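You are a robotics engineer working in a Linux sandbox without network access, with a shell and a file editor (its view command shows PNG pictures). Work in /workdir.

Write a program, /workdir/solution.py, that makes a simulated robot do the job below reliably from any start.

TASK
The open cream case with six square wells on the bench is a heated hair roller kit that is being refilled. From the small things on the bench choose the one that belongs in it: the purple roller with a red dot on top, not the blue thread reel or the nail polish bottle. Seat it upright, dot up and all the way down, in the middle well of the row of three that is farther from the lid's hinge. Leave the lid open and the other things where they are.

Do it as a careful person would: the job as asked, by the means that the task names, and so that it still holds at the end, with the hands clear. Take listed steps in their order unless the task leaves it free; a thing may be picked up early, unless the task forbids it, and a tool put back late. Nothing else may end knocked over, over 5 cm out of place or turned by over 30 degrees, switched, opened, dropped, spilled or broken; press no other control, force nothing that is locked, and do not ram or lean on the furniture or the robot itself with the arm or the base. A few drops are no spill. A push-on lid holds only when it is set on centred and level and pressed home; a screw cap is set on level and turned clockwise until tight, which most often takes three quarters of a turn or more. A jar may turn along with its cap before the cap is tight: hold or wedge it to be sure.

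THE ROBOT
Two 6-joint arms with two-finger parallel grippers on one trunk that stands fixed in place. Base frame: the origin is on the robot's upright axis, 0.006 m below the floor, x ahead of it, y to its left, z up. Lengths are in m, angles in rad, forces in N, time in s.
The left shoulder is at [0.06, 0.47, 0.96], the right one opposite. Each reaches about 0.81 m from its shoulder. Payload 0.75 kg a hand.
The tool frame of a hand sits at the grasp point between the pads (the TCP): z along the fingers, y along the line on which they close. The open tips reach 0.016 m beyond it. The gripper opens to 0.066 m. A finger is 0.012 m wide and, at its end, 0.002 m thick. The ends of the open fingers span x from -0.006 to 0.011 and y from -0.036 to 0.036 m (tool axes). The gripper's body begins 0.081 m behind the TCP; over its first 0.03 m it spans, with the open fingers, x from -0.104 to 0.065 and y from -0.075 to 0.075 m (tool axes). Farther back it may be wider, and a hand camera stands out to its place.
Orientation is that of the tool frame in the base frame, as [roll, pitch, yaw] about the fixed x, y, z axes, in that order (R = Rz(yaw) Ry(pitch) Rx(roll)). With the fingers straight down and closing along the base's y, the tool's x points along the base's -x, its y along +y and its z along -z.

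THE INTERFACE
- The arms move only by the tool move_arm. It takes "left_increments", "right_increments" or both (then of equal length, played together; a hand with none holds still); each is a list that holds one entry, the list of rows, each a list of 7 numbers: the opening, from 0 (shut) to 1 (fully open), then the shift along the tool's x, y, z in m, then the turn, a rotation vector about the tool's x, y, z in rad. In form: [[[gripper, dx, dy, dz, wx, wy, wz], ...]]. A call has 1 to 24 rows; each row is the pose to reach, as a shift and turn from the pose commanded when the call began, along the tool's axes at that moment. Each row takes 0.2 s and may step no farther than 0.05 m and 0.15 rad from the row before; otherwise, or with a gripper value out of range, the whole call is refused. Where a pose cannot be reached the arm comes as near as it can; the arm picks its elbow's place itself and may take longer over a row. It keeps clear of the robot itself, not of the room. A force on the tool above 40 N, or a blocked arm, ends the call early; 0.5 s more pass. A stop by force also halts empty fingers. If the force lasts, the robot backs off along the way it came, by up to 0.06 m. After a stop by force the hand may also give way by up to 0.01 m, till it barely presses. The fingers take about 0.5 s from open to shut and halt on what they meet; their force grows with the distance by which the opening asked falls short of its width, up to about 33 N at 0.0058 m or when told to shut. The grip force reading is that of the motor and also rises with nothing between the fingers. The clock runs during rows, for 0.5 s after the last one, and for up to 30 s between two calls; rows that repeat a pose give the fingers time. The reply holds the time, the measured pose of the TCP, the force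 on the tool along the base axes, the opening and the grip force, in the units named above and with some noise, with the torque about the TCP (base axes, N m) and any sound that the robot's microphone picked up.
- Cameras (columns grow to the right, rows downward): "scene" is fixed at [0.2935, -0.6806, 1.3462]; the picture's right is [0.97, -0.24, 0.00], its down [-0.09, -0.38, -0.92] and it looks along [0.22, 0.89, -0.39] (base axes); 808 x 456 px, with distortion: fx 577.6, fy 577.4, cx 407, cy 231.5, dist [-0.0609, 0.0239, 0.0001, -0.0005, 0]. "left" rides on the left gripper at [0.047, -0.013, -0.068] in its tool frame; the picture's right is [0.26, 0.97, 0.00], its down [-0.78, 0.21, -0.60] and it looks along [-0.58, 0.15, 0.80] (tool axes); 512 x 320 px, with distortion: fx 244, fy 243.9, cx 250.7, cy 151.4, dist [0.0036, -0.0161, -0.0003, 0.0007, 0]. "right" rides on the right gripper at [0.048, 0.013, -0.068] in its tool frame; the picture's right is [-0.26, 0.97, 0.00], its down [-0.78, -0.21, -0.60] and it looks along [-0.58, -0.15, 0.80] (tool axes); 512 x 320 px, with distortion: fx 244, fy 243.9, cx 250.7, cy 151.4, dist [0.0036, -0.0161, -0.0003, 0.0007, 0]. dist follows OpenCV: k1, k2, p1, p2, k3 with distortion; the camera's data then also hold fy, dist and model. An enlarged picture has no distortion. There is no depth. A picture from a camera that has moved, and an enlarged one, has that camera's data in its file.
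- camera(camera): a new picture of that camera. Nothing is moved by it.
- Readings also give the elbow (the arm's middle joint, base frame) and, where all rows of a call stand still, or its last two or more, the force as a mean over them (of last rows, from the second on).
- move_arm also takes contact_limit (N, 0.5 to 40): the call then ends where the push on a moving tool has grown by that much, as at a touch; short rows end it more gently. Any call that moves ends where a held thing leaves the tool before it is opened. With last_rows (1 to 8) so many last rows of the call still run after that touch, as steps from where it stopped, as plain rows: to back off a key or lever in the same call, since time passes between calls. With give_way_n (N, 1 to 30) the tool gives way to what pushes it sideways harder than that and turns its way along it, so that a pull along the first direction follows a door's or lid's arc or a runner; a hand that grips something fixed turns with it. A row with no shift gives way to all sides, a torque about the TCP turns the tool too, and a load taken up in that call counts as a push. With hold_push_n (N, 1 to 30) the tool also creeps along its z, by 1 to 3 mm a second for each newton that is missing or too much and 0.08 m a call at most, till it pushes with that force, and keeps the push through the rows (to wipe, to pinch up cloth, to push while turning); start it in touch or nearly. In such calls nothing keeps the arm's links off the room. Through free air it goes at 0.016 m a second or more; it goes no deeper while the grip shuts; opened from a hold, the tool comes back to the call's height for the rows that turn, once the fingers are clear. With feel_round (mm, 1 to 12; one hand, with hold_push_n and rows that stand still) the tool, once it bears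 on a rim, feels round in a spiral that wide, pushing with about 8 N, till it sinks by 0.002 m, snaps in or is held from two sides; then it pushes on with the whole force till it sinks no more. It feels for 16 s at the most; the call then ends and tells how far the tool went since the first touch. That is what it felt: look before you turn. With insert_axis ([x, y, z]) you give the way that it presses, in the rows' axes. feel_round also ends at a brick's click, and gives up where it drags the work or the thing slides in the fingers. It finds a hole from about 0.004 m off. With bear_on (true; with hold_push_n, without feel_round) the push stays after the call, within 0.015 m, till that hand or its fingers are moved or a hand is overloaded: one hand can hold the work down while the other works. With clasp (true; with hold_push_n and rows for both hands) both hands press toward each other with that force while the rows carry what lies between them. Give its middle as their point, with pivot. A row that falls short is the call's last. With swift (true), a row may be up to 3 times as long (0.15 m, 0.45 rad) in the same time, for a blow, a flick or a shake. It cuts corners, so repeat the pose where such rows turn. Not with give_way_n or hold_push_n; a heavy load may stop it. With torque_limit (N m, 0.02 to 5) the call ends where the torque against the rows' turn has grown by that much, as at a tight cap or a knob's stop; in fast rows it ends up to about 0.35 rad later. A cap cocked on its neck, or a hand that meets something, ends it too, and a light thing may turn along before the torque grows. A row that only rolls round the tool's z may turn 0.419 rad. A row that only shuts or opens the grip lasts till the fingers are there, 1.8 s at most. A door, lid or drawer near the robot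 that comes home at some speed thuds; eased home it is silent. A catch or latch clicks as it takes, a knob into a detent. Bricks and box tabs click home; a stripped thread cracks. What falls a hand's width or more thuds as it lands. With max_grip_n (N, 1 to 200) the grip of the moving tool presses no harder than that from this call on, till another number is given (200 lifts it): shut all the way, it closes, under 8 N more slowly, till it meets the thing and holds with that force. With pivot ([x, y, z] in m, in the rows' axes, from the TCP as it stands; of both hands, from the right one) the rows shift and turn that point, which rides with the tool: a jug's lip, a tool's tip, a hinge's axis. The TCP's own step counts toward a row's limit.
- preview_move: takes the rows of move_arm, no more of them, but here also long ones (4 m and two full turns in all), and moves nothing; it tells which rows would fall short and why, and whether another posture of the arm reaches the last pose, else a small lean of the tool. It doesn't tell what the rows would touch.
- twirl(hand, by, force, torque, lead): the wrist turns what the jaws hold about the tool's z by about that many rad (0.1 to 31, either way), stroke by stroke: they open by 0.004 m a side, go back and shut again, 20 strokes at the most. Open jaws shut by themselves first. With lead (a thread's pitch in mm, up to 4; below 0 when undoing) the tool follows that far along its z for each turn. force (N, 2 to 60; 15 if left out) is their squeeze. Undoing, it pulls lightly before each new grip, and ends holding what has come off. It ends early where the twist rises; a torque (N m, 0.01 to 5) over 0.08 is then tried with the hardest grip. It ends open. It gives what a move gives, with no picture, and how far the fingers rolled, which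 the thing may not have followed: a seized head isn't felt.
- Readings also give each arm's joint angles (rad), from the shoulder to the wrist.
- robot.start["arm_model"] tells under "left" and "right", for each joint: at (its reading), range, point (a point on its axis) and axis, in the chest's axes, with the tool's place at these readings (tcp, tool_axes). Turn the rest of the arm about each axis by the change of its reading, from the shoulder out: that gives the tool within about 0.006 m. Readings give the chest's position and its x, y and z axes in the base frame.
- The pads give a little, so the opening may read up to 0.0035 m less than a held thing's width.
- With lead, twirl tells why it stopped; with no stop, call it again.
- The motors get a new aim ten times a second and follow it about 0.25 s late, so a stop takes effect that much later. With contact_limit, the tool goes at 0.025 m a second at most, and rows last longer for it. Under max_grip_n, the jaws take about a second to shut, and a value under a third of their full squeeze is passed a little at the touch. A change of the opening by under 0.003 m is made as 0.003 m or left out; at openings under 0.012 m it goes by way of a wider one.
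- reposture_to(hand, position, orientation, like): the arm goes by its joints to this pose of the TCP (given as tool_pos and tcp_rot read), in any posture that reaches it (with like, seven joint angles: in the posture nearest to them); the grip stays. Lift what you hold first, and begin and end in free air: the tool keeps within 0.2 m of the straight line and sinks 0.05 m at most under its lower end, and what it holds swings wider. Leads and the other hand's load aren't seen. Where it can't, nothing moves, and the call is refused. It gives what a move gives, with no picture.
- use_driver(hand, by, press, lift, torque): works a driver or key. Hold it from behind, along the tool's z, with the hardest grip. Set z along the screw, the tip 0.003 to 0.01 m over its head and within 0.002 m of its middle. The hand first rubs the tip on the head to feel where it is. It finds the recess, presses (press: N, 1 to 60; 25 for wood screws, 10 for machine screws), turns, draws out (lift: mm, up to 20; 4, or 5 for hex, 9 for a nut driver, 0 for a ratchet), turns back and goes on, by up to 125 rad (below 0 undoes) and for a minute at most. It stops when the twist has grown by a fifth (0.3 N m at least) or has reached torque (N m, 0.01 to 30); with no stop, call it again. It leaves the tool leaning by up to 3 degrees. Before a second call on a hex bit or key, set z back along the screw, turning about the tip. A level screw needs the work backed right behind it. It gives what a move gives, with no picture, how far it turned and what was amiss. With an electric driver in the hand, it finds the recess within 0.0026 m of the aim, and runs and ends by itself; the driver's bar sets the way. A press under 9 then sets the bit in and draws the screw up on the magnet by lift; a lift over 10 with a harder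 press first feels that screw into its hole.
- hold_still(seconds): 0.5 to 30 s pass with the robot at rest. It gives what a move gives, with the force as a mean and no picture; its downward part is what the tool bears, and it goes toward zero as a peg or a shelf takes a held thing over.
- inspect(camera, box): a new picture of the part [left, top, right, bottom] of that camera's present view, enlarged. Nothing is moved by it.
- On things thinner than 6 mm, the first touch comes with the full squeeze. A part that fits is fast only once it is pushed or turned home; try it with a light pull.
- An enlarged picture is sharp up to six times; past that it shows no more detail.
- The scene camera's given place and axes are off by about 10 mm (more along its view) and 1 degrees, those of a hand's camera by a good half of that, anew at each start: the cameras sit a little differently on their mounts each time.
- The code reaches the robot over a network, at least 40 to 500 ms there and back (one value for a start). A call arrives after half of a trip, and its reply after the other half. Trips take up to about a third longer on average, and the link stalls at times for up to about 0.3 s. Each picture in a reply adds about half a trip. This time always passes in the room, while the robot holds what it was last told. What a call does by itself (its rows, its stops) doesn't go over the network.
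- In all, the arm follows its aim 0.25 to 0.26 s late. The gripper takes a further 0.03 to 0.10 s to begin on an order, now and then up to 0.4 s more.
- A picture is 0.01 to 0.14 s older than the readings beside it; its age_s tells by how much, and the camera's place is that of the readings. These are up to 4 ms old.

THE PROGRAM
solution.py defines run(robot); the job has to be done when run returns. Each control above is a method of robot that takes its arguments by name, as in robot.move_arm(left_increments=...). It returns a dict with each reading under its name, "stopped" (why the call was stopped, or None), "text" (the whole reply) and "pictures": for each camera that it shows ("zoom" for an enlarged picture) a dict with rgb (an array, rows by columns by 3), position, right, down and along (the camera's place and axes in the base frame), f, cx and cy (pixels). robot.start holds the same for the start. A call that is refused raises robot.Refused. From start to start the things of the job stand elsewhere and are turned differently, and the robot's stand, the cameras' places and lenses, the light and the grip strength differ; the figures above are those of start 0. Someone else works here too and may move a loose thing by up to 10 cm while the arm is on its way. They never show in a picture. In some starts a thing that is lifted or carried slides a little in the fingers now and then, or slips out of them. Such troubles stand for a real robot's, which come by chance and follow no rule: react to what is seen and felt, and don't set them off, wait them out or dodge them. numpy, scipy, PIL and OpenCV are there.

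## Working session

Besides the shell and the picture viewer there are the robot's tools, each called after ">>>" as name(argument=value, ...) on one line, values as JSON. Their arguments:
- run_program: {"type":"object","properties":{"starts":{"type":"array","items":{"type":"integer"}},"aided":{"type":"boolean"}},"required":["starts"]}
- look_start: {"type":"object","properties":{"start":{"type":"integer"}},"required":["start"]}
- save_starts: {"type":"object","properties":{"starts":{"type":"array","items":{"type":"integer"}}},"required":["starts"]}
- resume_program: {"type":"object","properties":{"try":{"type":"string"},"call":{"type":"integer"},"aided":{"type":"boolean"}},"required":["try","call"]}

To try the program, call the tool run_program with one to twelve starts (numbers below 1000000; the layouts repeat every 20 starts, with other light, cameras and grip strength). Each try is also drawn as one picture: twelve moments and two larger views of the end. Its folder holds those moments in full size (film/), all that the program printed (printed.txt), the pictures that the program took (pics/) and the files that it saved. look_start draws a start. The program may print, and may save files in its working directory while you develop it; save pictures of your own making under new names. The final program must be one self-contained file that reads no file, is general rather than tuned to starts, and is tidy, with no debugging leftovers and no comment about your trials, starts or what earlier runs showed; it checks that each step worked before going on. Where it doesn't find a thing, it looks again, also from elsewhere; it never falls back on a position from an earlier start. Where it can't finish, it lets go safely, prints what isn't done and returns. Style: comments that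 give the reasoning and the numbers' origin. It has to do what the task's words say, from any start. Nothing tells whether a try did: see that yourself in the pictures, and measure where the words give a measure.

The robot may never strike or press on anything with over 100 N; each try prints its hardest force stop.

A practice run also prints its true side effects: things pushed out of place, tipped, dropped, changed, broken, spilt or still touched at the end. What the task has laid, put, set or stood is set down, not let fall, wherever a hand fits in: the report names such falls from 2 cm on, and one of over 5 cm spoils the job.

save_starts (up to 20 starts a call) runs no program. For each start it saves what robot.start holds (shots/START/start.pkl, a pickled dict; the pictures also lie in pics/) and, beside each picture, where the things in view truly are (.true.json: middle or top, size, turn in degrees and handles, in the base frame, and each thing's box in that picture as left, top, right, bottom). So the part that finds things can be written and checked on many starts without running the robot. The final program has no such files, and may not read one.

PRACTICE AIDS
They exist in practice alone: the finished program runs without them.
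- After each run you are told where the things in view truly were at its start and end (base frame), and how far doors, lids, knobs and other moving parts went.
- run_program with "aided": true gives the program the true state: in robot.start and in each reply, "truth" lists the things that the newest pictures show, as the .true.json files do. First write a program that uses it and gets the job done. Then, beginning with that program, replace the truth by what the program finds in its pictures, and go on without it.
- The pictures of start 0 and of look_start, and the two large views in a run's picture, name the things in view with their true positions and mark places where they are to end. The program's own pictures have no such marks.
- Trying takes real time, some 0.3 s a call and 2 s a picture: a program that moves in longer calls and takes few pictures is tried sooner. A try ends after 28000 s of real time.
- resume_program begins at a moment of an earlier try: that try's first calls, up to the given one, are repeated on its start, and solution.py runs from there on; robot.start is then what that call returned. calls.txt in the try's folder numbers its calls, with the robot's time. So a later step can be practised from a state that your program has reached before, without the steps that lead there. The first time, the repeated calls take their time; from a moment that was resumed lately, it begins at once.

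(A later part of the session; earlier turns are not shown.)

```bash
cd /workdir && ls . src dev runs && wc -l src/*.py && cat src/a_head.py src/b1_view.py src/b2_fingers.py
```

```text
.:
build.sh
dev
pics
runs
shots
solution.py
src
start0

dev:
a.png
aided_main.py
b.png
c.png
cams.pkl
col.py
crop.py
data.py
fing.py
fric.py
grid.py
hand.py
kin.py
left.png
load.py
m0.png
m1.png
meas.py
mont.py
mont2.py
ov.py
plantest.py
right.png
show.py
t2.py
t3.py
t4.py
t5.py
t6.py
t7.py
t8.py
tc.txt
tcase.py
tr.py
trace.py

runs:
002_start0
003_start9
004_start0
004_start13
005_start0
005_start1
005_start12
005_start14
005_start15
005_start19
005_start2
005_start3
005_start5
005_start6
005_start8
005_start9
006_start2
006_start6
007_start0
007_start20
007_start21
007_start23
007_start24
007_start25
007_start27
007_start28
007_start29
007_start30
007_start31
007_start35

src:
a_head.py
b1_view.py
b2_fingers.py
b3_case.py
b4_roller.py
c_arm.py
d_plan.py
e_job.py
  122 src/a_head.py
  146 src/b1_view.py
   45 src/b2_fingers.py
  106 src/b3_case.py
  131 src/b4_roller.py
  152 src/c_arm.py
  277 src/d_plan.py
  346 src/e_job.py
 1325 total
"""Seat the purple hair roller in the front middle well of the heated roller case.

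The scene camera gives the layout; the hand cameras give the fine positions. The
arms' readings are some millimetres and degrees off, so each fine move is worked
out within one picture: roller against fingertips, or roller against well. Where
the arm next to the case cannot reach the roller, the other arm first stands it
on a free spot between them.

Lengths are in m and angles in rad.
"""
from contextlib import suppress
from dataclasses import dataclass
from functools import lru_cache
from itertools import islice, product

import cv2
import numpy as np
from scipy.optimize import least_squares
from scipy.spatial.transform import Rotation

UP = np.array([0.0, 0.0, 1.0])
DEG = np.pi / 180

# The shapes below were measured in enlarged pictures.
# Roller frame: origin in the middle of the foot, z toward the dot.
ROLLER_HEIGHT = 0.064
ROLLER_RADIUS = 0.021       # of the two flanges
ROLLER_WAIST = 0.0187       # mean radius of the ribbed body
FLANGE = 0.004              # thickness
DOT_RADIUS = 0.006
# Case frame: origin in the middle at the rim's height, x toward the hinge, z up.
CASE_HALF = np.array([0.070, 0.100])
CASE_HEIGHT = 0.058
RIM_WIDTH = 0.0105
RIM_ROUNDING = 0.0025
FOOT_ROUNDING = 0.008
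STRIP_HALF = 0.0025         # the metal strips on the dividers, at x = 0 and y = +-STRIP_Y
STRIP_Y = 0.0297
WELL_DEPTH = 0.014
WELL = np.array([-0.031, 0.0, -WELL_DEPTH])     # floor of the middle well away from the hinge
FULL_OPENING = 0.066


class Trouble(Exception):
    """A step did not work; the text says which."""


class CaseLost(Trouble):
    """The case has to be looked for anew."""


# ---------------------------------------------------------------- geometry

def unit(v):
    return v / np.maximum(np.linalg.norm(v, axis=-1, keepdims=True), 1e-12)


def turn(rotvec):
    return cv2.Rodrigues(np.asarray(rotvec, float))[0]


def rotvec_of(rot):
    return Rotation.from_matrix(rot).as_rotvec()


def angle_between(a, b):
    return float(np.arctan2(np.linalg.norm(np.cross(a, b)), np.dot(a, b)))


def turn_onto(a, b):
    """The smallest rotation that takes direction a to direction b."""
    return turn(unit(np.cross(a, b)) * angle_between(a, b))


def bearing(v):
    return float(np.arctan2(v[1], v[0]))


@dataclass
class Pose:
    """A frame: its origin and its axes (the columns of rot) in a parent frame."""
    pos: np.ndarray
    rot: np.ndarray

    def __call__(self, points):
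        return np.asarray(points) @ self.rot.T + self.pos

    def __matmul__(self, child):
        return Pose(self(child.pos), self.rot @ child.rot)

    @property
    def z(self):
        return self.rot[:, 2]

    def inverse(self):
        return Pose(-self.pos @ self.rot, self.rot.T)

    def shifted(self, by):
        return Pose(self.pos + by, self.rot)

    def turned(self, rotvec):
        """Turned about its own axes."""
        return Pose(self.pos, self.rot @ turn(rotvec))

    def toward(self, goal, share):
        return Pose(self.pos + share * (goal.pos - self.pos),
                    turn(share * rotvec_of(goal.rot @ self.rot.T)) @ self.rot)

    def gap(self, other):
        """Distance and angle to another pose."""
        return (np.linalg.norm(other.pos - self.pos),
                np.linalg.norm(rotvec_of(other.rot @ self.rot.T)))


STILL = Pose(np.zeros(3), np.eye(3))


def hand_rot(heading, tilt):
    """Fingers leaning from straight down toward the heading; they close along a level line."""
    return turn(heading * UP) @ turn([0.0, np.pi - tilt, 0.0])


# ---------------------------------------------------------------- pictures

def blur(image, sigma):
    return cv2.GaussianBlur(image, (0, 0), sigma)


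def sample(image, pixels):
    """The image's values at an array of (column, row) positions; zero outside it."""
    grid = pixels.reshape(-1, pixels.shape[-2], 2).astype(np.float32)
    values = cv2.remap(image, np.clip(grid, -9, 9999), None, cv2.INTER_LINEAR)
    return values.reshape(pixels.shape[:-1] + image.shape[2:])


class View:
    """One picture with its lens, the camera's pose as given, and the pixels that may be used."""

    def __init__(self, picture):
        self.rgb = np.asarray(picture["rgb"], np.float32)
        self.pose = Pose(np.array(picture["position"], float),
                         turn(rotvec_of(np.array([picture[axis] for axis in ("right", "down", "along")]).T)))
        self.f = np.array([picture["f"], picture.get("fy", picture["f"])])
        self.centre = np.array([picture["cx"], picture["cy"]])
        self.dist = np.array(picture.get("dist", np.zeros(5)), float)
        # In logarithms a contrast is the same in light and shade; the 12 calms the grain in the dark.
        self.log = np.log(blur(self.rgb, 0.8) + 12)
        self.clear = np.zeros(self.rgb.shape[:2], np.float32)
        self.clear[2:-2, 2:-2] = 1

    def project(self, points):
        """Pixels of points in the camera's frame."""
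        xy = points[..., :2] / np.maximum(points[..., 2:], 1e-3)
        x, y = xy[..., 0], xy[..., 1]
        r2 = np.minimum(x * x + y * y, 2.0)     # the lens model only holds within the picture
        k1, k2, p1, p2, k3 = self.dist
        radial = 1 + r2 * (k1 + r2 * (k2 + r2 * k3))
        return np.stack([x * radial + 2 * p1 * x * y + p2 * (r2 + 2 * x * x),
                         y * radial + 2 * p2 * x * y + p1 * (r2 + 2 * y * y)], -1) * self.f + self.centre

    def ray(self, pixel):
        """The direction of a pixel in the camera's frame."""
        xy = (np.asarray(pixel) - self.centre) / self.f
        for _ in range(4):
            xy = xy + (pixel - self.project(np.r_[xy, 1])) / self.f
        return unit(np.r_[xy, 1])

    def covered_by(self, pose, solids):
        """Mask of the pixels that a thing's convex parts cover."""
        mask = np.zeros(self.clear.shape, np.uint8)
        for points in solids:
            pixels = np.clip(self.project(pose(points)), -9999, 9999).round().astype(np.int32)
            cv2.fillConvexPoly(mask, cv2.convexHull(pixels), 1)
        return mask

    def hide(self, pose, solids):
        """Leave a thing, with a margin for blur, out of what is looked for from now on."""
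        margin = cv2.getStructuringElement(cv2.MORPH_ELLIPSE, (9, 9))
        self.clear = self.clear * (1 - cv2.dilate(self.covered_by(pose, solids), margin))

    def edge_pixels(self, points, outward):
        """Pixels of edge points, and unit steps across the edges there."""
        pixels = self.project(points)
        # The edge runs square to the line of sight and to its outward direction.
        along = unit(self.project(points + 1e-4 * unit(np.cross(points, outward))) - pixels)
        return pixels, np.stack([along[..., 1], -along[..., 0]], -1)


def edge_points(start, end, count, outward, eye):
    """Points spread over a straight edge, each with the way across it as seen from `eye`."""
    start, end = np.array(start, float), np.array(end, float)
    points = start + (np.arange(count)[:, None] + 0.5) / count * (end - start)
    across = unit(np.cross(end - start, start - eye))
    return np.hstack([points, np.tile(across * np.sign(across @ outward), (count, 1))])


@dataclass
class Fit:
    pose: Pose      # in the camera's frame
    share: float    # of the outline in view that lies on edges in the picture
    seen: float     # share of the outline that is in view

    def merit(self):
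        return self.share * self.seen ** 0.3


def fit_outline(view, shape, pose, slack, reaches, expected=None):
    """Pull a shape's outline onto the edges in a picture.

    Each round looks for the strongest edge within `reach` pixels across the outline and
    moves the shape by robust least squares. `slack` (shift, turn) is how far the pose
    may well be from the `expected` one; it settles what the picture leaves open.
    """
    expected = expected or pose
    stiffness = np.diag(np.repeat(1 / np.square(slack), 3))
    for reach in reaches:
        outline = shape.outline(pose.inverse().pos)
        points = pose(outline[:, :3])
        pixels, across = view.edge_pixels(points, outline[:, 3:6] @ pose.rot.T)
        steps = np.arange(-reach - 1, reach + 1.1, 0.5)
        lines = pixels + steps[:, None, None] * across
        usable = (sample(shape.clear, lines) > 0.99).T
        strength = shape.strength(lines - across, lines + across, outline).T * usable
        peak = 2 + np.argmax((strength * np.exp(-0.5 * (steps / (0.7 * reach)) ** 2))[:, 2:-2], axis=1)
        before, best, after = (strength[np.arange(len(peak)), peak + k] for k in (-2, 0, 2))
        bend = np.maximum(2 * best - before - after, 1e-6)
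        miss = steps[peak] + np.clip(0.5 * (after - before) / bend, -1, 1)
        weight = np.clip(best - 0.5, 0, 1) * (best >= 0.95 * np.maximum(before, after))

        middle = pose(shape.MIDDLE)
        pull = np.c_[across, -np.sum(across * points[:, :2], axis=1) / points[:, 2]] * view.f[0] / points[:, 2:]
        jacobian = np.hstack([pull, np.cross(points - middle, pull)])
        strayed = np.r_[middle - expected(shape.MIDDLE), rotvec_of(pose.rot @ expected.rot.T)]
        change = np.zeros(6)
        for spread in np.linspace(reach, 0.25 * reach + 0.4, 5):
            trust = weight / (1 + ((miss - jacobian @ change) / spread) ** 2) ** 2
            # Neighbouring edge points err together, so each counts as good to 2 pixels only.
            weighted = jacobian.T * trust / 4
            change = np.linalg.solve(weighted @ jacobian + stiffness, weighted @ miss - stiffness @ strayed)
        rot = turn(change[3:]) @ pose.rot
        pose = Pose(middle + change[:3] - rot @ shape.MIDDLE, rot)
    in_view = usable[:, len(steps) // 2]
    on_edge = weight * (np.abs(miss - jacobian @ change) < 0.5 * reach + 0.5)
    return Fit(pose, on_edge[in_view].sum() / max(in_view.sum(), 1), in_view.mean())


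def best_shifts(view, shape, pose, span, step, count):
    """Of all shifts of a pose on a grid, the few distinct ones whose outline meets most edges."""
    ticks = np.arange(-span, span + step / 2, step)
    shifts = np.stack(np.meshgrid(ticks, ticks, ticks), -1).reshape(-1, 3)
    shifts = shifts[np.linalg.norm(shifts, axis=1) <= 1.1 * span].astype(np.float32)
    outline = shape.outline(pose.inverse().pos)[::2]
    points = pose(outline[:, :3])
    _, across = view.edge_pixels(points, outline[:, 3:6] @ pose.rot.T)
    # An edge may lie half a grid step off, so the two probes stand that far to each side.
    probe = across * np.maximum(0.6 * step * view.f[0] / points[:, 2:], 1)
    pixels = view.project(points.astype(np.float32) + shifts[:, None])
    usable = np.minimum(sample(shape.clear, pixels - probe), sample(shape.clear, pixels + probe)) > 0.99
    strength = shape.strength(pixels - probe, pixels + probe, outline)
    score = np.where(usable, strength / (strength + 3), 0.25).mean(axis=1)
    poses = []
    for _ in range(count):
        shift = shifts[np.argmax(score)]
        score[np.linalg.norm(shifts - shift, axis=1) < 2.5 * step] = -1
        poses.append(pose.shifted(shift))
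    return poses


class Fingers:
    """The black fingers as their own hand's camera sees them, in the tool frame."""

    MIDDLE = np.array([0.0, 0.0, 0.016])
    # A finger's outline, with y counted from its pad: knuckle and tip on the camera's side,
    # then tip and knuckle on the far side.
    CORNERS = np.array([[0.0193, 0.0169, -0.0250], [0.0106, 0.0004, 0.0160],
                        [0.0007, 0.0000, 0.0151], [-0.0128, 0.0034, -0.0250]])

    def __init__(self, view, opening):
        self.corners = self.CORNERS + [0, opening / 2, 0]
        self.clear = view.clear
        self.grey = blur(view.rgb.mean(axis=2), 0.8)

    def outline(self, eye):
        edges = []
        for sign in (1, -1):
            a, b, c, d = self.corners * [1, sign, 1]
            edges += [edge_points(b, b + 0.7 * (a - b), 24, (0, sign, 1), eye),
                      edge_points(b, c, 10, (0, 0, 1), eye),
                      edge_points(c, c + 0.9 * (d - c), 24, (-1, -sign, 0), eye)]
        return np.vstack(edges)

    def strength(self, inside, outside, outline):
        """Edges count from dark to light, and the more the blacker the dark side is."""
        dark = sample(self.grey, inside)
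        deep = sample(self.grey, inside + 3 * unit(inside - outside))
        return np.maximum(sample(self.grey, outside) - dark, 0) / (3 + (deep / 12) ** 2)

    def solids(self):
        """Convex parts that hold each finger, out to its thick base."""
        a, b, c, d = self.corners
        base = [(x, y, z) for x in (-0.027, 0.027) for y in (d[1], a[1] + 0.002) for z in (-0.033, -0.05)]
        blade = np.array([a, b, c, d, (a[0], d[1], a[2]), (d[0], a[1], d[2]), (b[0], c[1], b[2])])
        return [part * [1, sign, 1] for part in (blade, np.vstack([base, blade[[0, 3, 4, 5]]])) for sign in (1, -1)]


def find_tool(view, tool, opening):
    """Fit of the tool in a hand camera's frame. The camera may sit 25 mm off its given place."""
    fingers = Fingers(view, opening)
    fits = [fit_outline(view, fingers, start, (0.02, 1 * DEG), (10, 6, 4, 2, 2))
            for start in best_shifts(view, fingers, tool, 0.027, 0.003, 2)]
    return max(fits, key=lambda fit: fit.share)
```

```bash
cd /workdir && cat src/b3_case.py src/b4_roller.py
```

```text
class Case:
    """The edges of the cream case that stand out in a picture, in the case frame."""

    MIDDLE = np.zeros(3)

    def __init__(self, view):
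        self.log, self.clear = view.log, view.clear

    @staticmethod
    def outline(eye):
        """The last column tells the kind of edge: 0 outer contour, 1 the rim's inner edge, 2 strip."""
        def edge(kind, middle, half, outward, rounding=0.0):
            points = edge_points(middle - half, middle + half, int(np.linalg.norm(half) / 0.003), outward, eye)
            points[:, :3] += rounding * points[:, 3:]
            return np.c_[points, np.full(len(points), kind)]

        edges = []
        for axis in (0, 1):
            length = np.eye(3)[1 - axis] * (CASE_HALF[1 - axis] - RIM_WIDTH)
            for out in (np.eye(3)[axis], -np.eye(3)[axis]):
                wall, inner = CASE_HALF[axis] * out, (CASE_HALF[axis] - RIM_WIDTH) * out
                if (eye - wall) @ out > 0:      # a wall that is seen ends at its foot, the others at the rim
                    foot = wall - CASE_HEIGHT * UP + FOOT_ROUNDING * (UP - out)
                    edges.append(edge(0, foot, length, out - UP, FOOT_ROUNDING))
                else:
                    edges.append(edge(0, wall - RIM_ROUNDING * (out + UP), length, out + UP, RIM_ROUNDING))
                if (eye - inner) @ out > 0:
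                    edges.append(edge(1, inner + RIM_ROUNDING * (out - UP), length, UP - out, RIM_ROUNDING))
                else:                           # light turns to shade just below the rounding
                    edges.append(edge(1, inner - 0.004 * UP, length, -out))
                for strip in ((0,), (-STRIP_Y, STRIP_Y))[axis]:
                    edges.append(edge(2, (strip + STRIP_HALF) * out, length, out)[::2])
        return np.vstack(edges)

    def strength(self, inside, outside, outline):
        """Cream is bluer than wood and the rim lighter than the wells; the strips are dark unless they glint."""
        red, green, blue = np.moveaxis(sample(self.log, inside) - sample(self.log, outside), -1, 0)
        kinds = [1.5 * blue - 0.7 * red, green, np.abs(red) - 0.3 * red]
        return np.maximum(np.choose(outline[:, 6].astype(int), kinds), 0) / 0.06

    def lid_shade(self, view, pose):
        """How dark the picture is where the smoky lid would stand."""
        pixels = view.project(pose([(CASE_HALF[0], y, z) for y in np.linspace(-0.08, 0.08, 9)
                                    for z in (0.02, 0.035, 0.05)]))
        return -np.average(sample(self.log, pixels).mean(axis=1), weights=sample(self.clear, pixels) + 1e-6)


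def fit_case(view, expected, slack):
    """Fit of the case near the pose expected in the camera's frame; `slack` as in fit_outline."""
    def likelihood(fit):
        return fit.merit() - 0.02 * np.sum(np.square(np.divide(fit.pose.gap(expected), slack)))

    case = Case(view)
    starts = [expected] + best_shifts(view, case, expected, 2 * slack[0], slack[0] / 4, 4)
    starts += [starts[1].turned(sign * slack[1] * axis) for axis in np.eye(3) for sign in (1, -1)]
    return max((fit_outline(view, case, start, slack, (10, 8, 6, 4, 3, 2, 2), expected) for start in starts),
               key=likelihood)


def search_case(view):
    """Fit of the case anywhere in a picture.

    The picture is laid flat at each likely height and matched with the pattern of the
    light rim and the dark strips in each direction; the best matches are then fitted.
    """
    def detail(image):
        return blur(image, 0.8) - blur(image, 3)

    cell = 0.004
    offsets = np.stack(np.meshgrid(*[np.arange(-125, 126) * cell] * 2, 0), -1)[:, :, 0]
    patterns = {}
    for yaw in np.arange(0, 180, 6) * DEG:
        x, y, _ = np.moveaxis(np.abs(offsets[90:-90, 90:-90] @ turn(yaw * UP)), -1, 0)
        inset = np.minimum(CASE_HALF[0] - x, CASE_HALF[1] - y)
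        shade = (inset > RIM_WIDTH) * (1 + (np.minimum(x, np.abs(y - STRIP_Y)) < 1.5 * cell))
        patterns[yaw] = detail(np.dstack([-shade, inset > 0]).astype(np.float32))
    red, _, blue = np.moveaxis(view.log, -1, 0)
    matches = []
    for drop in np.geomspace(0.14, 0.45, 20):
        places = view.pose.pos - drop * UP + offsets
        pixels = view.project(view.pose.inverse()(places))
        usable = cv2.erode(sample(view.clear, pixels), np.ones((7, 7)))
        flat = [np.tanh(detail(sample(image, pixels)) / 0.06) * usable for image in (red, blue - red)]
        for yaw, pattern in patterns.items():
            scores = sum(cv2.filter2D(flat[k], -1, pattern[..., k]) for k in (0, 1))
            _, score, _, (column, row) = cv2.minMaxLoc(scores)
            matches.append((score, view.pose.inverse() @ Pose(places[row, column], turn(yaw * UP))))
    matches.sort(key=lambda match: -match[0])

    def best_of(poses):
        return max((fit_outline(view, case, pose, (0.04, 6 * DEG), (8, 6, 5, 4, 3, 2, 2)) for pose in poses),
                   key=Fit.merit)

    case = Case(view)
    fit = best_of(pose for _, pose in matches[:20])
    for _ in range(2):      # a fit may have caught the wrong edges: try it tipped, nearer or farther, and one well on
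        pose = fit.pose
        fit = best_of([pose] + [other for sign in (1, -1) for other in (
            *(pose.turned(sign * 6 * DEG * axis) for axis in np.eye(3)),
            *(pose.shifted(sign * share * pose.pos) for share in (0.06, 0.14)),
            *(pose.shifted(sign * by * pose.rot[:, axis]) for axis in (0, 1) for by in (0.015, 2 * STRIP_Y)))])
    fit.pose = max((fit.pose, fit.pose.turned(np.pi * UP)),
                   key=lambda pose: case.lid_shade(view, pose))
    return fit


def circle(radius, z, count):
    angles = np.arange(count) * 2 * np.pi / count
    return np.c_[radius * np.cos(angles), radius * np.sin(angles), np.full(count, z)]


class Roller:
    """The purple roller's silhouette, in the roller frame."""

    MIDDLE = ROLLER_HEIGHT / 2 * UP
    # Radius, lower end and upper end of its three cylinders.
    PARTS = [(ROLLER_RADIUS, 0, FLANGE), (ROLLER_WAIST, FLANGE, ROLLER_HEIGHT - FLANGE),
             (ROLLER_RADIUS, ROLLER_HEIGHT - FLANGE, ROLLER_HEIGHT)]
    SOLIDS = [np.vstack([circle(radius, z, 24) for z in ends]) for radius, *ends in PARTS]

    def __init__(self, view):
        self.clear = view.clear
        self.green = blur(view.rgb[..., 1], 0.8)
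        self.magenta = view.log @ np.float32([1, -2, 1])

    @classmethod
    def placed(cls, middle, axis):
        """The pose of a roller with this middle and this direction from foot to dot."""
        rot = turn(bearing(axis) * UP) @ turn([0.0, angle_between(UP, axis), 0.0])
        return Pose(middle - rot @ cls.MIDDLE, rot)

    @classmethod
    def lowest(cls, pose):
        return pose(np.vstack(cls.SOLIDS))[:, 2].min()

    def outline(self, eye):
        """Of the flanges' circles and the parts' flanks, the points that have nothing behind or before them."""
        flank = np.arccos(min(ROLLER_WAIST / np.linalg.norm(eye[:2]), 1))
        edges = []
        for radius, low, high in self.PARTS:
            for angle in bearing(eye) + np.array([flank, -flank]):
                out = np.array([np.cos(angle), np.sin(angle), 0])
                edges.append(edge_points(radius * out + low * UP, radius * out + high * UP,
                                         round((high - low) / 0.002), out, eye))
        rims = np.vstack([circle(radius, z, 60) for radius, *ends in self.PARTS[::2] for z in ends])
        across = unit(np.cross(np.cross(UP, rims), rims - eye))
        edges = np.vstack(edges + [np.c_[rims, across], np.c_[rims, -across]])
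        rays = edges[:, :3] + 2e-4 * edges[:, 3:] - eye
        nearest = -rays[:, :2] @ eye[:2] / np.sum(rays[:, :2] ** 2, axis=1)
        free = np.ones(len(edges), bool)
        for radius, *ends in self.PARTS:
            first, last = np.sort((np.array(ends)[:, None] - eye[2]) / (rays[:, 2] + 1e-12), axis=0)
            free &= np.linalg.norm(eye[:2] + np.clip(nearest, first, last)[:, None] * rays[:, :2], axis=1) > radius
        return edges[free]

    def strength(self, inside, outside, outline):
        """Edges count from dark to light, where only the dark side is magenta."""
        deeper = 2 * unit(inside - outside)
        within, beyond = sample(self.magenta, inside + deeper), sample(self.magenta, outside - deeper)
        purple = np.clip(np.minimum(within, 0.25 - beyond) / 0.15, 0, 1)
        return purple * np.maximum(sample(self.green, outside) - sample(self.green, inside), 0) / 5


def fit_roller(view, expected, slack, span=0.0):
    """Fit of the roller near the pose expected in the camera's frame, searching `span` around it."""
    roller = Roller(view)
    # The ribs make the flanks wavy by nearly a millimetre, so the reach stays above that.
    pixels_per_mm = view.f[0] / 1000 / max(expected(roller.MIDDLE)[2], 0.05)
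    reaches = np.maximum(np.array([12, 9, 6, 4, 3, 2, 1.5, 1.5]) * pixels_per_mm, 2).round()
    starts = [expected] + (best_shifts(view, roller, expected, span, span / 6, 2) if span else [])
    fits = [fit_outline(view, roller, start, slack, reaches) for start in starts]
    for fit in fits:    # a good outline must be filled with purple as well
        inside = view.covered_by(fit.pose, roller.SOLIDS) * view.clear > 0
        fit.share *= np.sum(roller.magenta[inside] > 0) / max(inside.sum(), 1)
    return max(fits, key=Fit.merit)


def dot_sense(view, pose):
    """How well the picture bears out the roller's sense: 1 yes, -1 reversed, 0 if no end shows well."""
    eye = pose.inverse().pos
    top = eye[2] > ROLLER_HEIGHT / 2
    dot, ring = (view.project(pose(circle(radius, top * ROLLER_HEIGHT, 12)))
                 for radius in (DOT_RADIUS / 3, 2.3 * DOT_RADIUS))
    if abs(unit(eye - Roller.MIDDLE)[2]) < 0.45 or sample(view.clear, dot).min() < 0.99:
        return 0
    red_dot, red_ring = (np.median(sample(view.log[..., 0], pixels)) for pixels in (dot, ring))
    return 1 if (red_dot > red_ring + 0.2) == top else -1     # the dot has nearly twice the face's red


def search_roller(view, middle):
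    """Fit of a roller, standing or lying, whose middle is roughly known; None if there is none."""
    axes = [UP, *circle(1, 0, 12)[:6]]
    fits = [fit_roller(view, view.pose.inverse() @ Roller.placed(middle, axis), (0.05, 20 * DEG), 0.03)
            for axis in axes]
    fit = max(fits, key=Fit.merit)
    return fit if fit.share > 0.55 and fit.seen > 0.7 else None


def spot_things(view, case):
    """The small things in a picture, by colour and size: name -> (place on the bench, wholly in view)."""
    red, green, blue = np.moveaxis(blur(view.log, 1), -1, 0)
    red, blue = red - green, blue - green
    # Wood, cream and the fingers all have red + blue below zero, whatever the light.
    tints = {"roller": (blue > 0.05) & (red > 0.2) & (red < 0.65),
             "reel": (blue > 0.1) & (blue > red + 0.1),
             "bottle": (blue > -0.05) & (red > 0.65)}
    coloured = ((red + blue > 0.25) | tints["reel"]) & (view.clear > 0)
    _, labels, stats, centres = cv2.connectedComponentsWithStats(coloured.astype(np.uint8))
    fringe = cv2.erode(view.clear, np.ones((7, 7))) == 0
    bench = case.pos[2] - CASE_HEIGHT
    sightings = []
    for k in np.flatnonzero(stats[:, cv2.CC_STAT_AREA] >= 12)[1:]:
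        ray = view.ray(centres[k])
        way = view.pose.rot @ ray
        distance = (bench + 0.022 - view.pose.pos[2]) / min(way[2], -1e-3)
        patch = labels == k
        pixel_area = (1000 * distance / view.f[0]) ** 2 * ray[2] ** 3
        total = pixel_area * patch.sum()
        area = {name: pixel_area * tint[patch].sum() for name, tint in tints.items()}
        # In square millimetres the roller shows 1400 to 3000, the reel's thread and the polish under 800.
        if area["reel"] > max(35, 0.2 * total):
            name = "reel"
        else:
            name = "roller" if area["roller"] > min(250, 0.5 * total) else "bottle"
        # What shows of a thing lies before or behind its axis.
        place = view.pose.pos + distance * way - 0.022 * UP + {
            "roller": -0.011, "reel": 0.015, "bottle": 0.007}[name] * unit(way * [1, 1, 0])
        if area[name] < 35 or total > (9000 if name == "roller" else 1000) or np.linalg.norm(place - case.pos) > 0.55:
            continue
        # Things on the bench have warm, light colours round them; those in the room behind it mostly not.
        around = (cv2.dilate(patch.astype(np.uint8), np.ones((19, 19))) > patch) & (view.clear > 0)
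        warm, light = np.median((red - blue)[around]), np.median(green[around]) - np.median(green[patch])
        if name == "roller" or (warm > 0.2 and light > 0.3):
            sightings.append((area[name], name, place, not fringe[patch].any()))
    return {name: (place, whole) for _, name, place, whole in sorted(sightings, key=lambda seen: seen[0])}
```

```bash
cd /workdir && cat src/c_arm.py src/d_plan.py
```

```text
# ---------------------------------------------------------------- arms

class Arm:
    """One arm: its kinematics, its last readings, and moves that allow for joint friction."""

    # A joint rests this far behind its command, on the side that it came from (from the
    # readings after reversals). At the shoulder that makes 25 mm of dead travel at the tool.
    LAG = np.array([0.0025, 0.017, 0.007, 0.001, 0.004, 0.002])

    def __init__(self, robot, side):
        self.robot, self.side = robot, side
        model = robot.start["arm_model"][side]
        chest = Pose(np.array(robot.start["chest position"]), np.array(robot.start["chest axes"]).T)
        self.real = [j for j, axis in enumerate(model["axis"]) if np.any(axis)]
        self.zero = np.array(model["at"])[self.real]
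        self.limits = np.array(model["range"])[self.real]
        self.points = chest(np.array(model["point"])[self.real])
        self.axes = unit(np.array(model["axis"])[self.real] @ chest.rot.T)
        self.tool = chest @ Pose(np.array(model["tcp"]), turn(rotvec_of(np.array(model["tool_axes"]).T)))
        self.shoulder = self.points[1]
        # What the pictures show the readings to be off by: true pose = shift @ reading @ twist.
        self.shift = self.twist = STILL
        self.hand_length = np.linalg.norm(self.tool.pos - self.points[4])
        self.lag = np.zeros(6)
        self.asked_opening = FULL_OPENING
        self.read(robot.start)
        self.mount = Fit(STILL, 0.0, 0.0)   # the tool in its camera's frame
        self.view_of(robot.start["pictures"][side])

    @property
    def camera(self):
        return self.pose @ self.mount.pose.inverse()

    def view_of(self, picture):
        """A picture of the hand's camera, placed by way of the fingers in it and with them masked."""
        view = View(picture)
        if self.mount.share < 0.9 and self.opening > FULL_OPENING - 0.002:
            given = view.pose.inverse() @ self.reading
            self.mount = max(self.mount, find_tool(view, given, self.opening), key=Fit.merit)
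        view.pose = self.camera
        view.hide(self.mount.pose, Fingers(view, self.opening).solids())
        return view

    def look(self):
        return self.view_of(self.robot.camera(camera=self.side)["pictures"][self.side])

    def calibrate(self, pose):
        """Correct the readings and the kinematics from now on, given where the tool truly is."""
        self.points = self.points + pose.pos - self.pose.pos
        self.tool = Pose(self.tool.pos + pose.pos - self.pose.pos, self.tool.rot @ self.pose.rot.T @ pose.rot)
        self.shift = STILL.shifted(pose.pos - self.reading.pos)
        self.twist = Pose(np.zeros(3), self.reading.rot.T @ pose.rot)
        self.pose = pose

    def read(self, reply):
        self.reading = Pose(np.array(reply[self.side + "_tool_pos"]),
                            Rotation.from_euler("xyz", reply[self.side + "_tcp_rot"]).as_matrix())
        self.pose = self.shift @ self.reading @ self.twist
        # The pose is read more finely than the joints, so they are derived from it.
        self.joints = self.solve(self.pose, np.array(reply[self.side + "_joint angles"])[self.real])
        self.opening = reply[self.side + "_opening"]

    def forward(self, joints):
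        """The tool's pose and Jacobian at these joint angles."""
        link, axes, points = STILL, [], []
        for angle, point, axis in zip(joints - self.zero, self.points, self.axes):
            rot = turn(angle * axis)
            axes.append(link.rot @ axis)
            points.append(link(point))
            link = link @ Pose(point - rot @ point, rot)
        tool = link @ self.tool
        return tool, np.hstack([np.cross(axes, tool.pos - points), axes]).T

    def solve(self, goal, joints):
        """Joint angles near the given ones that bring the tool to the goal, or close to it."""
        for _ in range(30):
            tool, jacobian = self.forward(joints)
            error = np.r_[goal.pos - tool.pos, rotvec_of(goal.rot @ tool.rot.T)]
            if np.abs(error).max() < 2e-5:
                break
            step = np.linalg.solve(jacobian.T @ jacobian + 1e-5 * np.eye(6), jacobian.T @ error)
            joints = joints + step * min(1.0, 0.3 / np.abs(step).max())
        return joints

    def stretch(self, pose):
        """Distance from the shoulder to the wrist with the tool at this pose."""
        reading = self.shift.inverse() @ pose @ self.twist.inverse()
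        return np.linalg.norm(reading.pos - self.hand_length * reading.z - self.shoulder)

    def can_roll_to(self, pose):
        """Whether the joints stay in range as the hand turns from pointing down to this pose."""
        start = Pose(pose.pos - self.hand_length * (pose.z + UP), hand_rot(self.heading_to(pose.pos), 0.0))
        if start.gap(pose)[1] < 100 * DEG:
            return True
        joints = self.zero
        for share in np.linspace(0, 1, 7):
            rot = start.toward(pose, share).rot
            joints = self.solve(Pose(pose.pos + self.hand_length * (rot[:, 2] - pose.z), rot), joints)
        return bool(np.all((joints > self.limits[:, 0] + 0.15) & (joints < self.limits[:, 1] - 0.15)))

    def heading_to(self, point):
        return bearing(point - self.shoulder)

    def send(self, steps):
        """Play poses given in the frame of the present command; returns why it stopped, if it did."""
        rows = [[self.asked_opening / FULL_OPENING, *map(float, step.pos), *map(float, rotvec_of(step.rot))]
                for step in (self.twist @ step @ self.twist.inverse() for step in steps)]
        reply = self.robot.move_arm(**{self.side + "_increments": [rows]})
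        self.read(reply)
        return reply["stopped"]

    def holds(self):
        """Shut on the roller, the opening reads 39 to 42 mm."""
        return self.asked_opening == 0 and 0.033 < self.opening < 0.047

    def grip(self, opening):
        self.asked_opening = opening
        self.send([STILL])

    def move(self, *goals, step=0.025):
        """Go straight from goal to goal, `step` a row, leading each joint by its lag."""
        path = [self.pose]
        for goal in goals:
            distance, angle = path[-1].gap(goal)
            count = int(max(distance / step, angle / (4 * step))) + 1
            path += [path[-1].toward(goal, (k + 1) / count) for k in range(count)]
        path.insert(-1, path[-2].toward(path[-1], 0.7))     # ease in, so that the arm does not swing on

        joints, lag, run = self.joints, self.lag, np.zeros(6)
        aims = [joints + lag]
        for pose in path[1:]:
            change = self.solve(pose, joints) - joints
            joints = joints + change
            run = np.where(run * change < 0, 0.0, run) + change     # travel since the last reversal
            lag = np.where(np.abs(run) > 0.001, np.sign(run) * self.LAG, lag)
            # Taking up the lag may make a row longer than the 0.05 m and 0.15 rad allowed.
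            distance, angle = self.forward(aims[-1])[0].gap(self.forward(joints + lag)[0])
            count = int(max(distance / 0.042, angle / 0.135)) + 1
            aims += list(np.linspace(aims[-1], joints + lag, count + 1)[1:])

        commands = [self.forward(aim)[0] for aim in aims]
        for first in range(0, len(commands) - 1, 24):
            origin = commands[first].inverse()
            stopped = self.send([origin @ command for command in commands[first + 1:first + 25]])
            if stopped:
                self.lag = np.zeros(6)
                raise Trouble(f"the {self.side} arm was stopped: {stopped}")
        # After a long run a joint surely trails by its whole lag; otherwise the reading tells.
        self.lag = np.where(np.abs(run) > 3 * self.LAG, lag,
                            np.clip(aims[-1] - self.joints, -self.LAG, self.LAG))


# ---------------------------------------------------------------- planning

PAD = np.array([0.002, 0.0, 0.006])     # middle of the pads in the tool frame
APPROACH = 0.06     # a grasp starts this far back along the fingers: the tips are then above the roller
CLEAR = 0.11        # and this far back they are above all small things
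# The arm is 0.606 m long to the wrist. The straighter it is, the larger a force its
# friction feigns; near the second figure that alone comes close to the 40 N stop.
EASY_STRETCH, MAX_STRETCH = 0.555, 0.595


@lru_cache
def hand_points(side, opening):
    """Points on the edges of the hand's parts, in the tool frame."""
    def block(front, back):
        """A block from one rectangle (x0, x1, y0, y1, z) to another."""
        points = []
        for x0, x1, y0, y1, z in np.linspace(front, back, int(abs(front[4] - back[4]) / 0.012) + 2):
            points += [(x, y, z) for x in np.linspace(x0, x1, int((x1 - x0) / 0.02) + 2)
                       for y in np.linspace(y0, y1, int((y1 - y0) / 0.02) + 2)]
        return np.array(points)

    y = opening / 2
    knuckle = (-0.026, 0.026, y + 0.003, y + 0.026, -0.038)
    finger = np.vstack([block((-0.003, 0.011, y, y + 0.003, 0.016), knuckle),
                        block(knuckle, (-0.020, 0.020, y + 0.003, y + 0.026, -0.068))])
    rail = block((-0.020, 0.020, -0.075, 0.075, -0.068), (-0.028, 0.028, -0.075, 0.075, -0.090))
    camera = block((0.042, 0.064, 0.003, 0.026, -0.066), (0.042, 0.064, 0.003, 0.026, -0.089))
    bracket = block((-0.110, -0.070, -0.022, 0.022, -0.081), (-0.118, -0.070, -0.022, 0.022, -0.115))
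    wrist = block((-0.025, 0.025, -0.025, 0.025, -0.150), (-0.030, 0.030, -0.030, 0.030, -0.160))
    mirror = np.array([1, -1, 1])
    return np.vstack([finger, finger * mirror, rail, camera * mirror if side == "left" else camera,
                      bracket, wrist])


def box_distance(points, low, high):
    """Distance of points from a box, negative inside."""
    beyond = np.maximum(np.subtract(low, points), np.subtract(points, high))
    return np.linalg.norm(np.maximum(beyond, 0), axis=-1) + np.minimum(beyond.max(axis=-1), 0)


@dataclass
class Layout:
    """What stands on the bench: the case, and the feet of the other small things by name."""
    case: Pose
    others: dict

    # Radius and height of the upright cylinders that make up each small thing.
    SHAPES = {"reel": [(0.015, 0.040)], "bottle": [(0.018, 0.034), (0.008, 0.066)]}

    @property
    def bench(self):
        return self.case.pos[2] - CASE_HEIGHT

    def gaps(self, points):
        """How near any of the points comes to each thing on the bench."""
        local = self.case.inverse()(points)
        x, y = CASE_HALF
        gaps = {"case": box_distance(local, (-x - 0.01, -y, -CASE_HEIGHT), (x, y, 0)).min(),    # with its switch
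                "lid": box_distance(local, (x - 0.01, -y, -0.02), (x + 0.1, y, 0.15)).min()}
        for name, foot in self.others.items():
            around = np.c_[np.linalg.norm(points[:, :2] - foot[:2], axis=1), points[:, 2] - self.bench]
            gaps[name] = min(box_distance(around, (-1, -1), shape).min() for shape in self.SHAPES[name])
        return gaps

    def clearance(self, points):
        """How near any of the points comes to the bench or to anything on it."""
        return min(points[:, 2].min() - self.bench, *self.gaps(points).values())


def backed_off(pose, distance):
    """The pose drawn back and up, steeply enough that a flat hand rises too."""
    return pose.shifted(distance * unit(0.3 * UP - pose.z))


def upright(foot):
    return STILL.shifted(foot)


def stands(roller):
    return angle_between(roller.z, UP) < 10 * DEG


def easy_pose(arm, toward, reach, height):
    """The hand pointing down, in its arm's plane, `reach` from the shoulder toward a point."""
    heading = arm.heading_to(toward)
    place = arm.shoulder[:2] + reach * np.array([np.cos(heading), np.sin(heading)])
    return Pose(np.r_[place, height], hand_rot(heading, 12 * DEG))


def viewing_pose(arm, layout, target, distance, swing):
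    """A pose at least `distance` short of the target that shows it just beyond the fingertips.

    The hand stays above the small things and below whatever hangs over the bench.
    """
    points = hand_points(arm.side, FULL_OPENING)
    sight = arm.mount.pose.inverse().z
    for back in np.arange(distance, 0.5, 0.03):
        for tilt in np.arange(5, 36, 5) * DEG:
            rot = hand_rot(arm.heading_to(target) + swing, tilt)
            pose = Pose(target - back * rot @ sight, rot)
            if (arm.stretch(pose) < EASY_STRETCH and 0.12 < pose.pos[2] - layout.bench < 0.215
                    and layout.clearance(pose(points)) > 0.04):
                return pose
    return None


@dataclass
class Grasp:
    """A hand's pose round the roller, and what it costs. Costs are squares of how far from ideal it is."""
    pose: Pose
    opening: float  # of the fingers on their way in and out
    cost: float


def grasps(roller, heading, tilt, height, cost=0.0):
    """Wide and narrow grasps `height` above the roller's foot; heading and tilt count in its frame."""
    rot = hand_rot(heading, tilt)
    pose = roller @ Pose(height * UP - rot @ PAD, rot)
    return [Grasp(pose, FULL_OPENING, cost), Grasp(pose, 0.056, cost + 0.7)]


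def posture_cost(arm, pose):
    """Best is a hand that points down and outward, unrolled, in the plane of a bent arm."""
    heading = arm.heading_to(pose.pos)
    outward, sideways = np.array([[np.cos(heading), np.sin(heading), 0], [-np.sin(heading), np.cos(heading), 0]])
    if pose.z[2] > -0.2 or pose.z @ outward < -0.4:
        return np.inf
    stretch = arm.stretch(pose.shifted(0.025 * UP))
    if stretch > MAX_STRETCH:
        return np.inf
    return ((pose.z @ sideways / 0.3) ** 2 + 1.5 * (1 - pose.rot[:, 1] @ sideways)
            + (max(stretch - EASY_STRETCH, 0) / 0.012) ** 2)


def clearance_cost(arm, layout, grasp):
    """Grows as the hand, on its way in, comes within 25 mm of anything; under 4 mm is out."""
    points = hand_points(arm.side, grasp.opening)
    gap = layout.clearance(np.vstack([backed_off(grasp.pose, back)(points) for back in (0, 0.02, 0.04, 0.07, CLEAR)]))
    return np.inf if gap < 0.004 else (max(0.025 - gap, 0) / 0.007) ** 2


def best_grasp(arm, layout, options):
    """The cheapest of these grasps for this arm; its cost is infinite if none will do."""
    for grasp in options:
        grasp.cost += posture_cost(arm, grasp.pose)
    best = Grasp(STILL, FULL_OPENING, np.inf)
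    for grasp in sorted(options, key=lambda option: option.cost):
        if grasp.cost >= best.cost:
            break
        grasp.cost += clearance_cost(arm, layout, grasp)
        if grasp.cost < best.cost and arm.can_roll_to(grasp.pose):
            best = grasp
    return best


# Tilted by about 30 degrees, the hand's camera sees the well past the roller. Much less
# brings the hand to the open lid, much more hides the case.
SEATING_TILTS = range(25, 51, 5)
GRIP_HEIGHTS = {0.038: 0.0, 0.046: 0.7, 0.054: 4.0}     # and their costs: higher leaves less room to slide


def tilt_cost(tilt):
    return ((abs(tilt) - 30 * DEG) / (20 * DEG)) ** 2


def overflight_cost(layout, *places):
    """Grows as a roller carried along these places passes over things that it could drop on."""
    track = np.vstack([np.linspace(a, b, 20) for a, b in zip(places, places[1:])])
    track[:, 2] = layout.bench + 0.035
    return sum((6 if name in layout.others else 2) * np.clip(1 - gap / 0.035, 0, 1)
               for name, gap in layout.gaps(track).items())


def free_spots(seater, layout, middle):
    """Free places on the bench, each with the cost of going on from there to the well.

    The bench top is convex, so any place between things that stand on it is on it too.
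    """
    corners = layout.case([(sx * CASE_HALF[0], sy * CASE_HALF[1], 0) for sx in (-1, 1) for sy in (-1, 1)])
    known = np.vstack([corners, middle, *layout.others.values()])[:, :2]
    hull = cv2.convexHull(known.astype(np.float32))
    spots = []
    for x, y in product(*(np.arange(min(values), max(values), 0.018) for values in known.T)):
        spot = np.array([x, y, layout.bench])
        room = layout.clearance(np.array([spot + 0.05 * UP])) - ROLLER_RADIUS
        if cv2.pointPolygonTest(hull, (x, y), True) > -0.01 and room > 0.02:
            options = [grasp for swing, tilt in product((-25, 0, 25), SEATING_TILTS) for grasp in grasps(
                upright(spot), seater.heading_to(spot) + swing * DEG, tilt * DEG, 0.038, tilt_cost(tilt * DEG))]
            onward = min(best_grasp(seater, layout, options).cost, 25)
            way = overflight_cost(layout, middle, spot, layout.case(WELL)) + np.linalg.norm(spot - middle) / 0.1
            spots.append((spot, onward + way))
    return spots


@dataclass
class Transfer:
    """One trip of the roller in one hand: into the well, or else to a better place on the bench."""
    arm: Arm
    take: Grasp
    put: Grasp
    seats: bool

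    @property
    def cost(self):
        return self.take.cost + self.put.cost


def bench_grasps(arm, spots, tilt, height, leans):
    """Ways to put down a roller held like this, leaning by any of these angles."""
    options = []
    for (spot, cost), lean, swing in product(spots, leans, np.arange(-180, 180, 20) * DEG):
        if np.sin(tilt - lean) * np.cos(swing) < -0.4:
            continue
        rot = turn((arm.heading_to(spot) + swing) * UP) @ turn([0.0, lean, 0.0])
        middle = spot + (ROLLER_HEIGHT / 2 * np.cos(lean) + ROLLER_RADIUS * abs(np.sin(lean))) * UP
        if abs(lean) > 45 * DEG:    # laid with its foot away from the shoulder, it is easiest to stand up next
            cost += 60 + 25 * np.sign(lean) * np.cos(swing)
        options += grasps(Pose(middle - rot @ Roller.MIDDLE, rot), 0.0, tilt, height, cost + 3 + 3 * (lean != 0))
    return options


def plan_transfer(arm, seater, layout, roller, spots):
    """This arm's cheapest next step with the roller, or None.

    A roller that does not stand is stood up. It tips only beyond 33 degrees, so it may be
    let go leaning by 15. If even that is out of reach, it is laid down the other way round.
    """
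    takes = []
    for degrees in range(10, 76, 5) if stands(roller) else range(-140, 141, 10):
        for height, cost in GRIP_HEIGHTS.items():
            options = [grasp for heading in np.arange(0, 360, 10) * DEG
                       for grasp in grasps(roller, heading, degrees * DEG, height, cost + tilt_cost(degrees * DEG))]
            takes.append((best_grasp(arm, layout, options), degrees, height))

    well = layout.case(WELL)
    best, least = None, np.inf
    for take, degrees, height in sorted(takes, key=lambda entry: entry[0].cost):
        tilt = degrees * DEG
        ways = []
        if arm is seater and degrees in SEATING_TILTS:
            ways.append((True, grasps(upright(well), arm.heading_to(well), tilt, height)))
        leans = np.sign(tilt) * np.array([0] if stands(roller) else [0, 15, 90]) * DEG
        promising = [(spot, cost) for spot, cost in spots if take.cost + cost + 3 < least]
        ways.append((False, bench_grasps(arm, promising, tilt, height, leans)))
        for seats, options in ways:
            put = best_grasp(arm, layout, [grasp for grasp in options if take.cost + grasp.cost < least])
            if take.cost + put.cost < least:
                best, least = Transfer(arm, take, put, seats), take.cost + put.cost
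    return best


def carry_route(layout, points, start, end, least_lift):
    """Waypoints from above `start` to above `end` for the hand and its load (`points`).

    Going round things is preferred to going over them: a roller that slips out close
    to the bare bench stays on its foot.
    """
    sideways = unit(np.cross(UP, end.pos - start.pos))
    routes = []
    for lift, detour, share in product((0, 0.02, 0.04, 0.065), np.arange(-0.09, 0.1, 0.015), (0.25, 0.5, 0.75)):
        level = max(start.pos[2], end.pos[2]) + least_lift + lift
        first, last = (pose.shifted((level - pose.pos[2]) * UP) for pose in (start, end))
        route = [first, first.toward(last, share).shifted(detour * sideways), last]
        cost = lift / 0.02 + (detour / 0.06) ** 2 + abs(share - 0.5)
        routes.append((cost + overflight_cost(layout, *(pose(PAD) for pose in route)), route))
    best, least = None, np.inf
    for cost, route in sorted(routes, key=lambda entry: entry[0]):
        if cost >= least:
            break
        gap = layout.clearance(np.vstack([a.toward(b, t)(points) for a, b in zip(route, route[1:])
                                          for t in np.linspace(0, 1, int(a.gap(b)[0] / 0.01) + 2)]))
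        cost += (max(0.015 - gap, 0) / 0.002) ** 2      # on the move the arm strays by up to 13 mm
        if cost < least:
            best, least = route, cost
    return best
```

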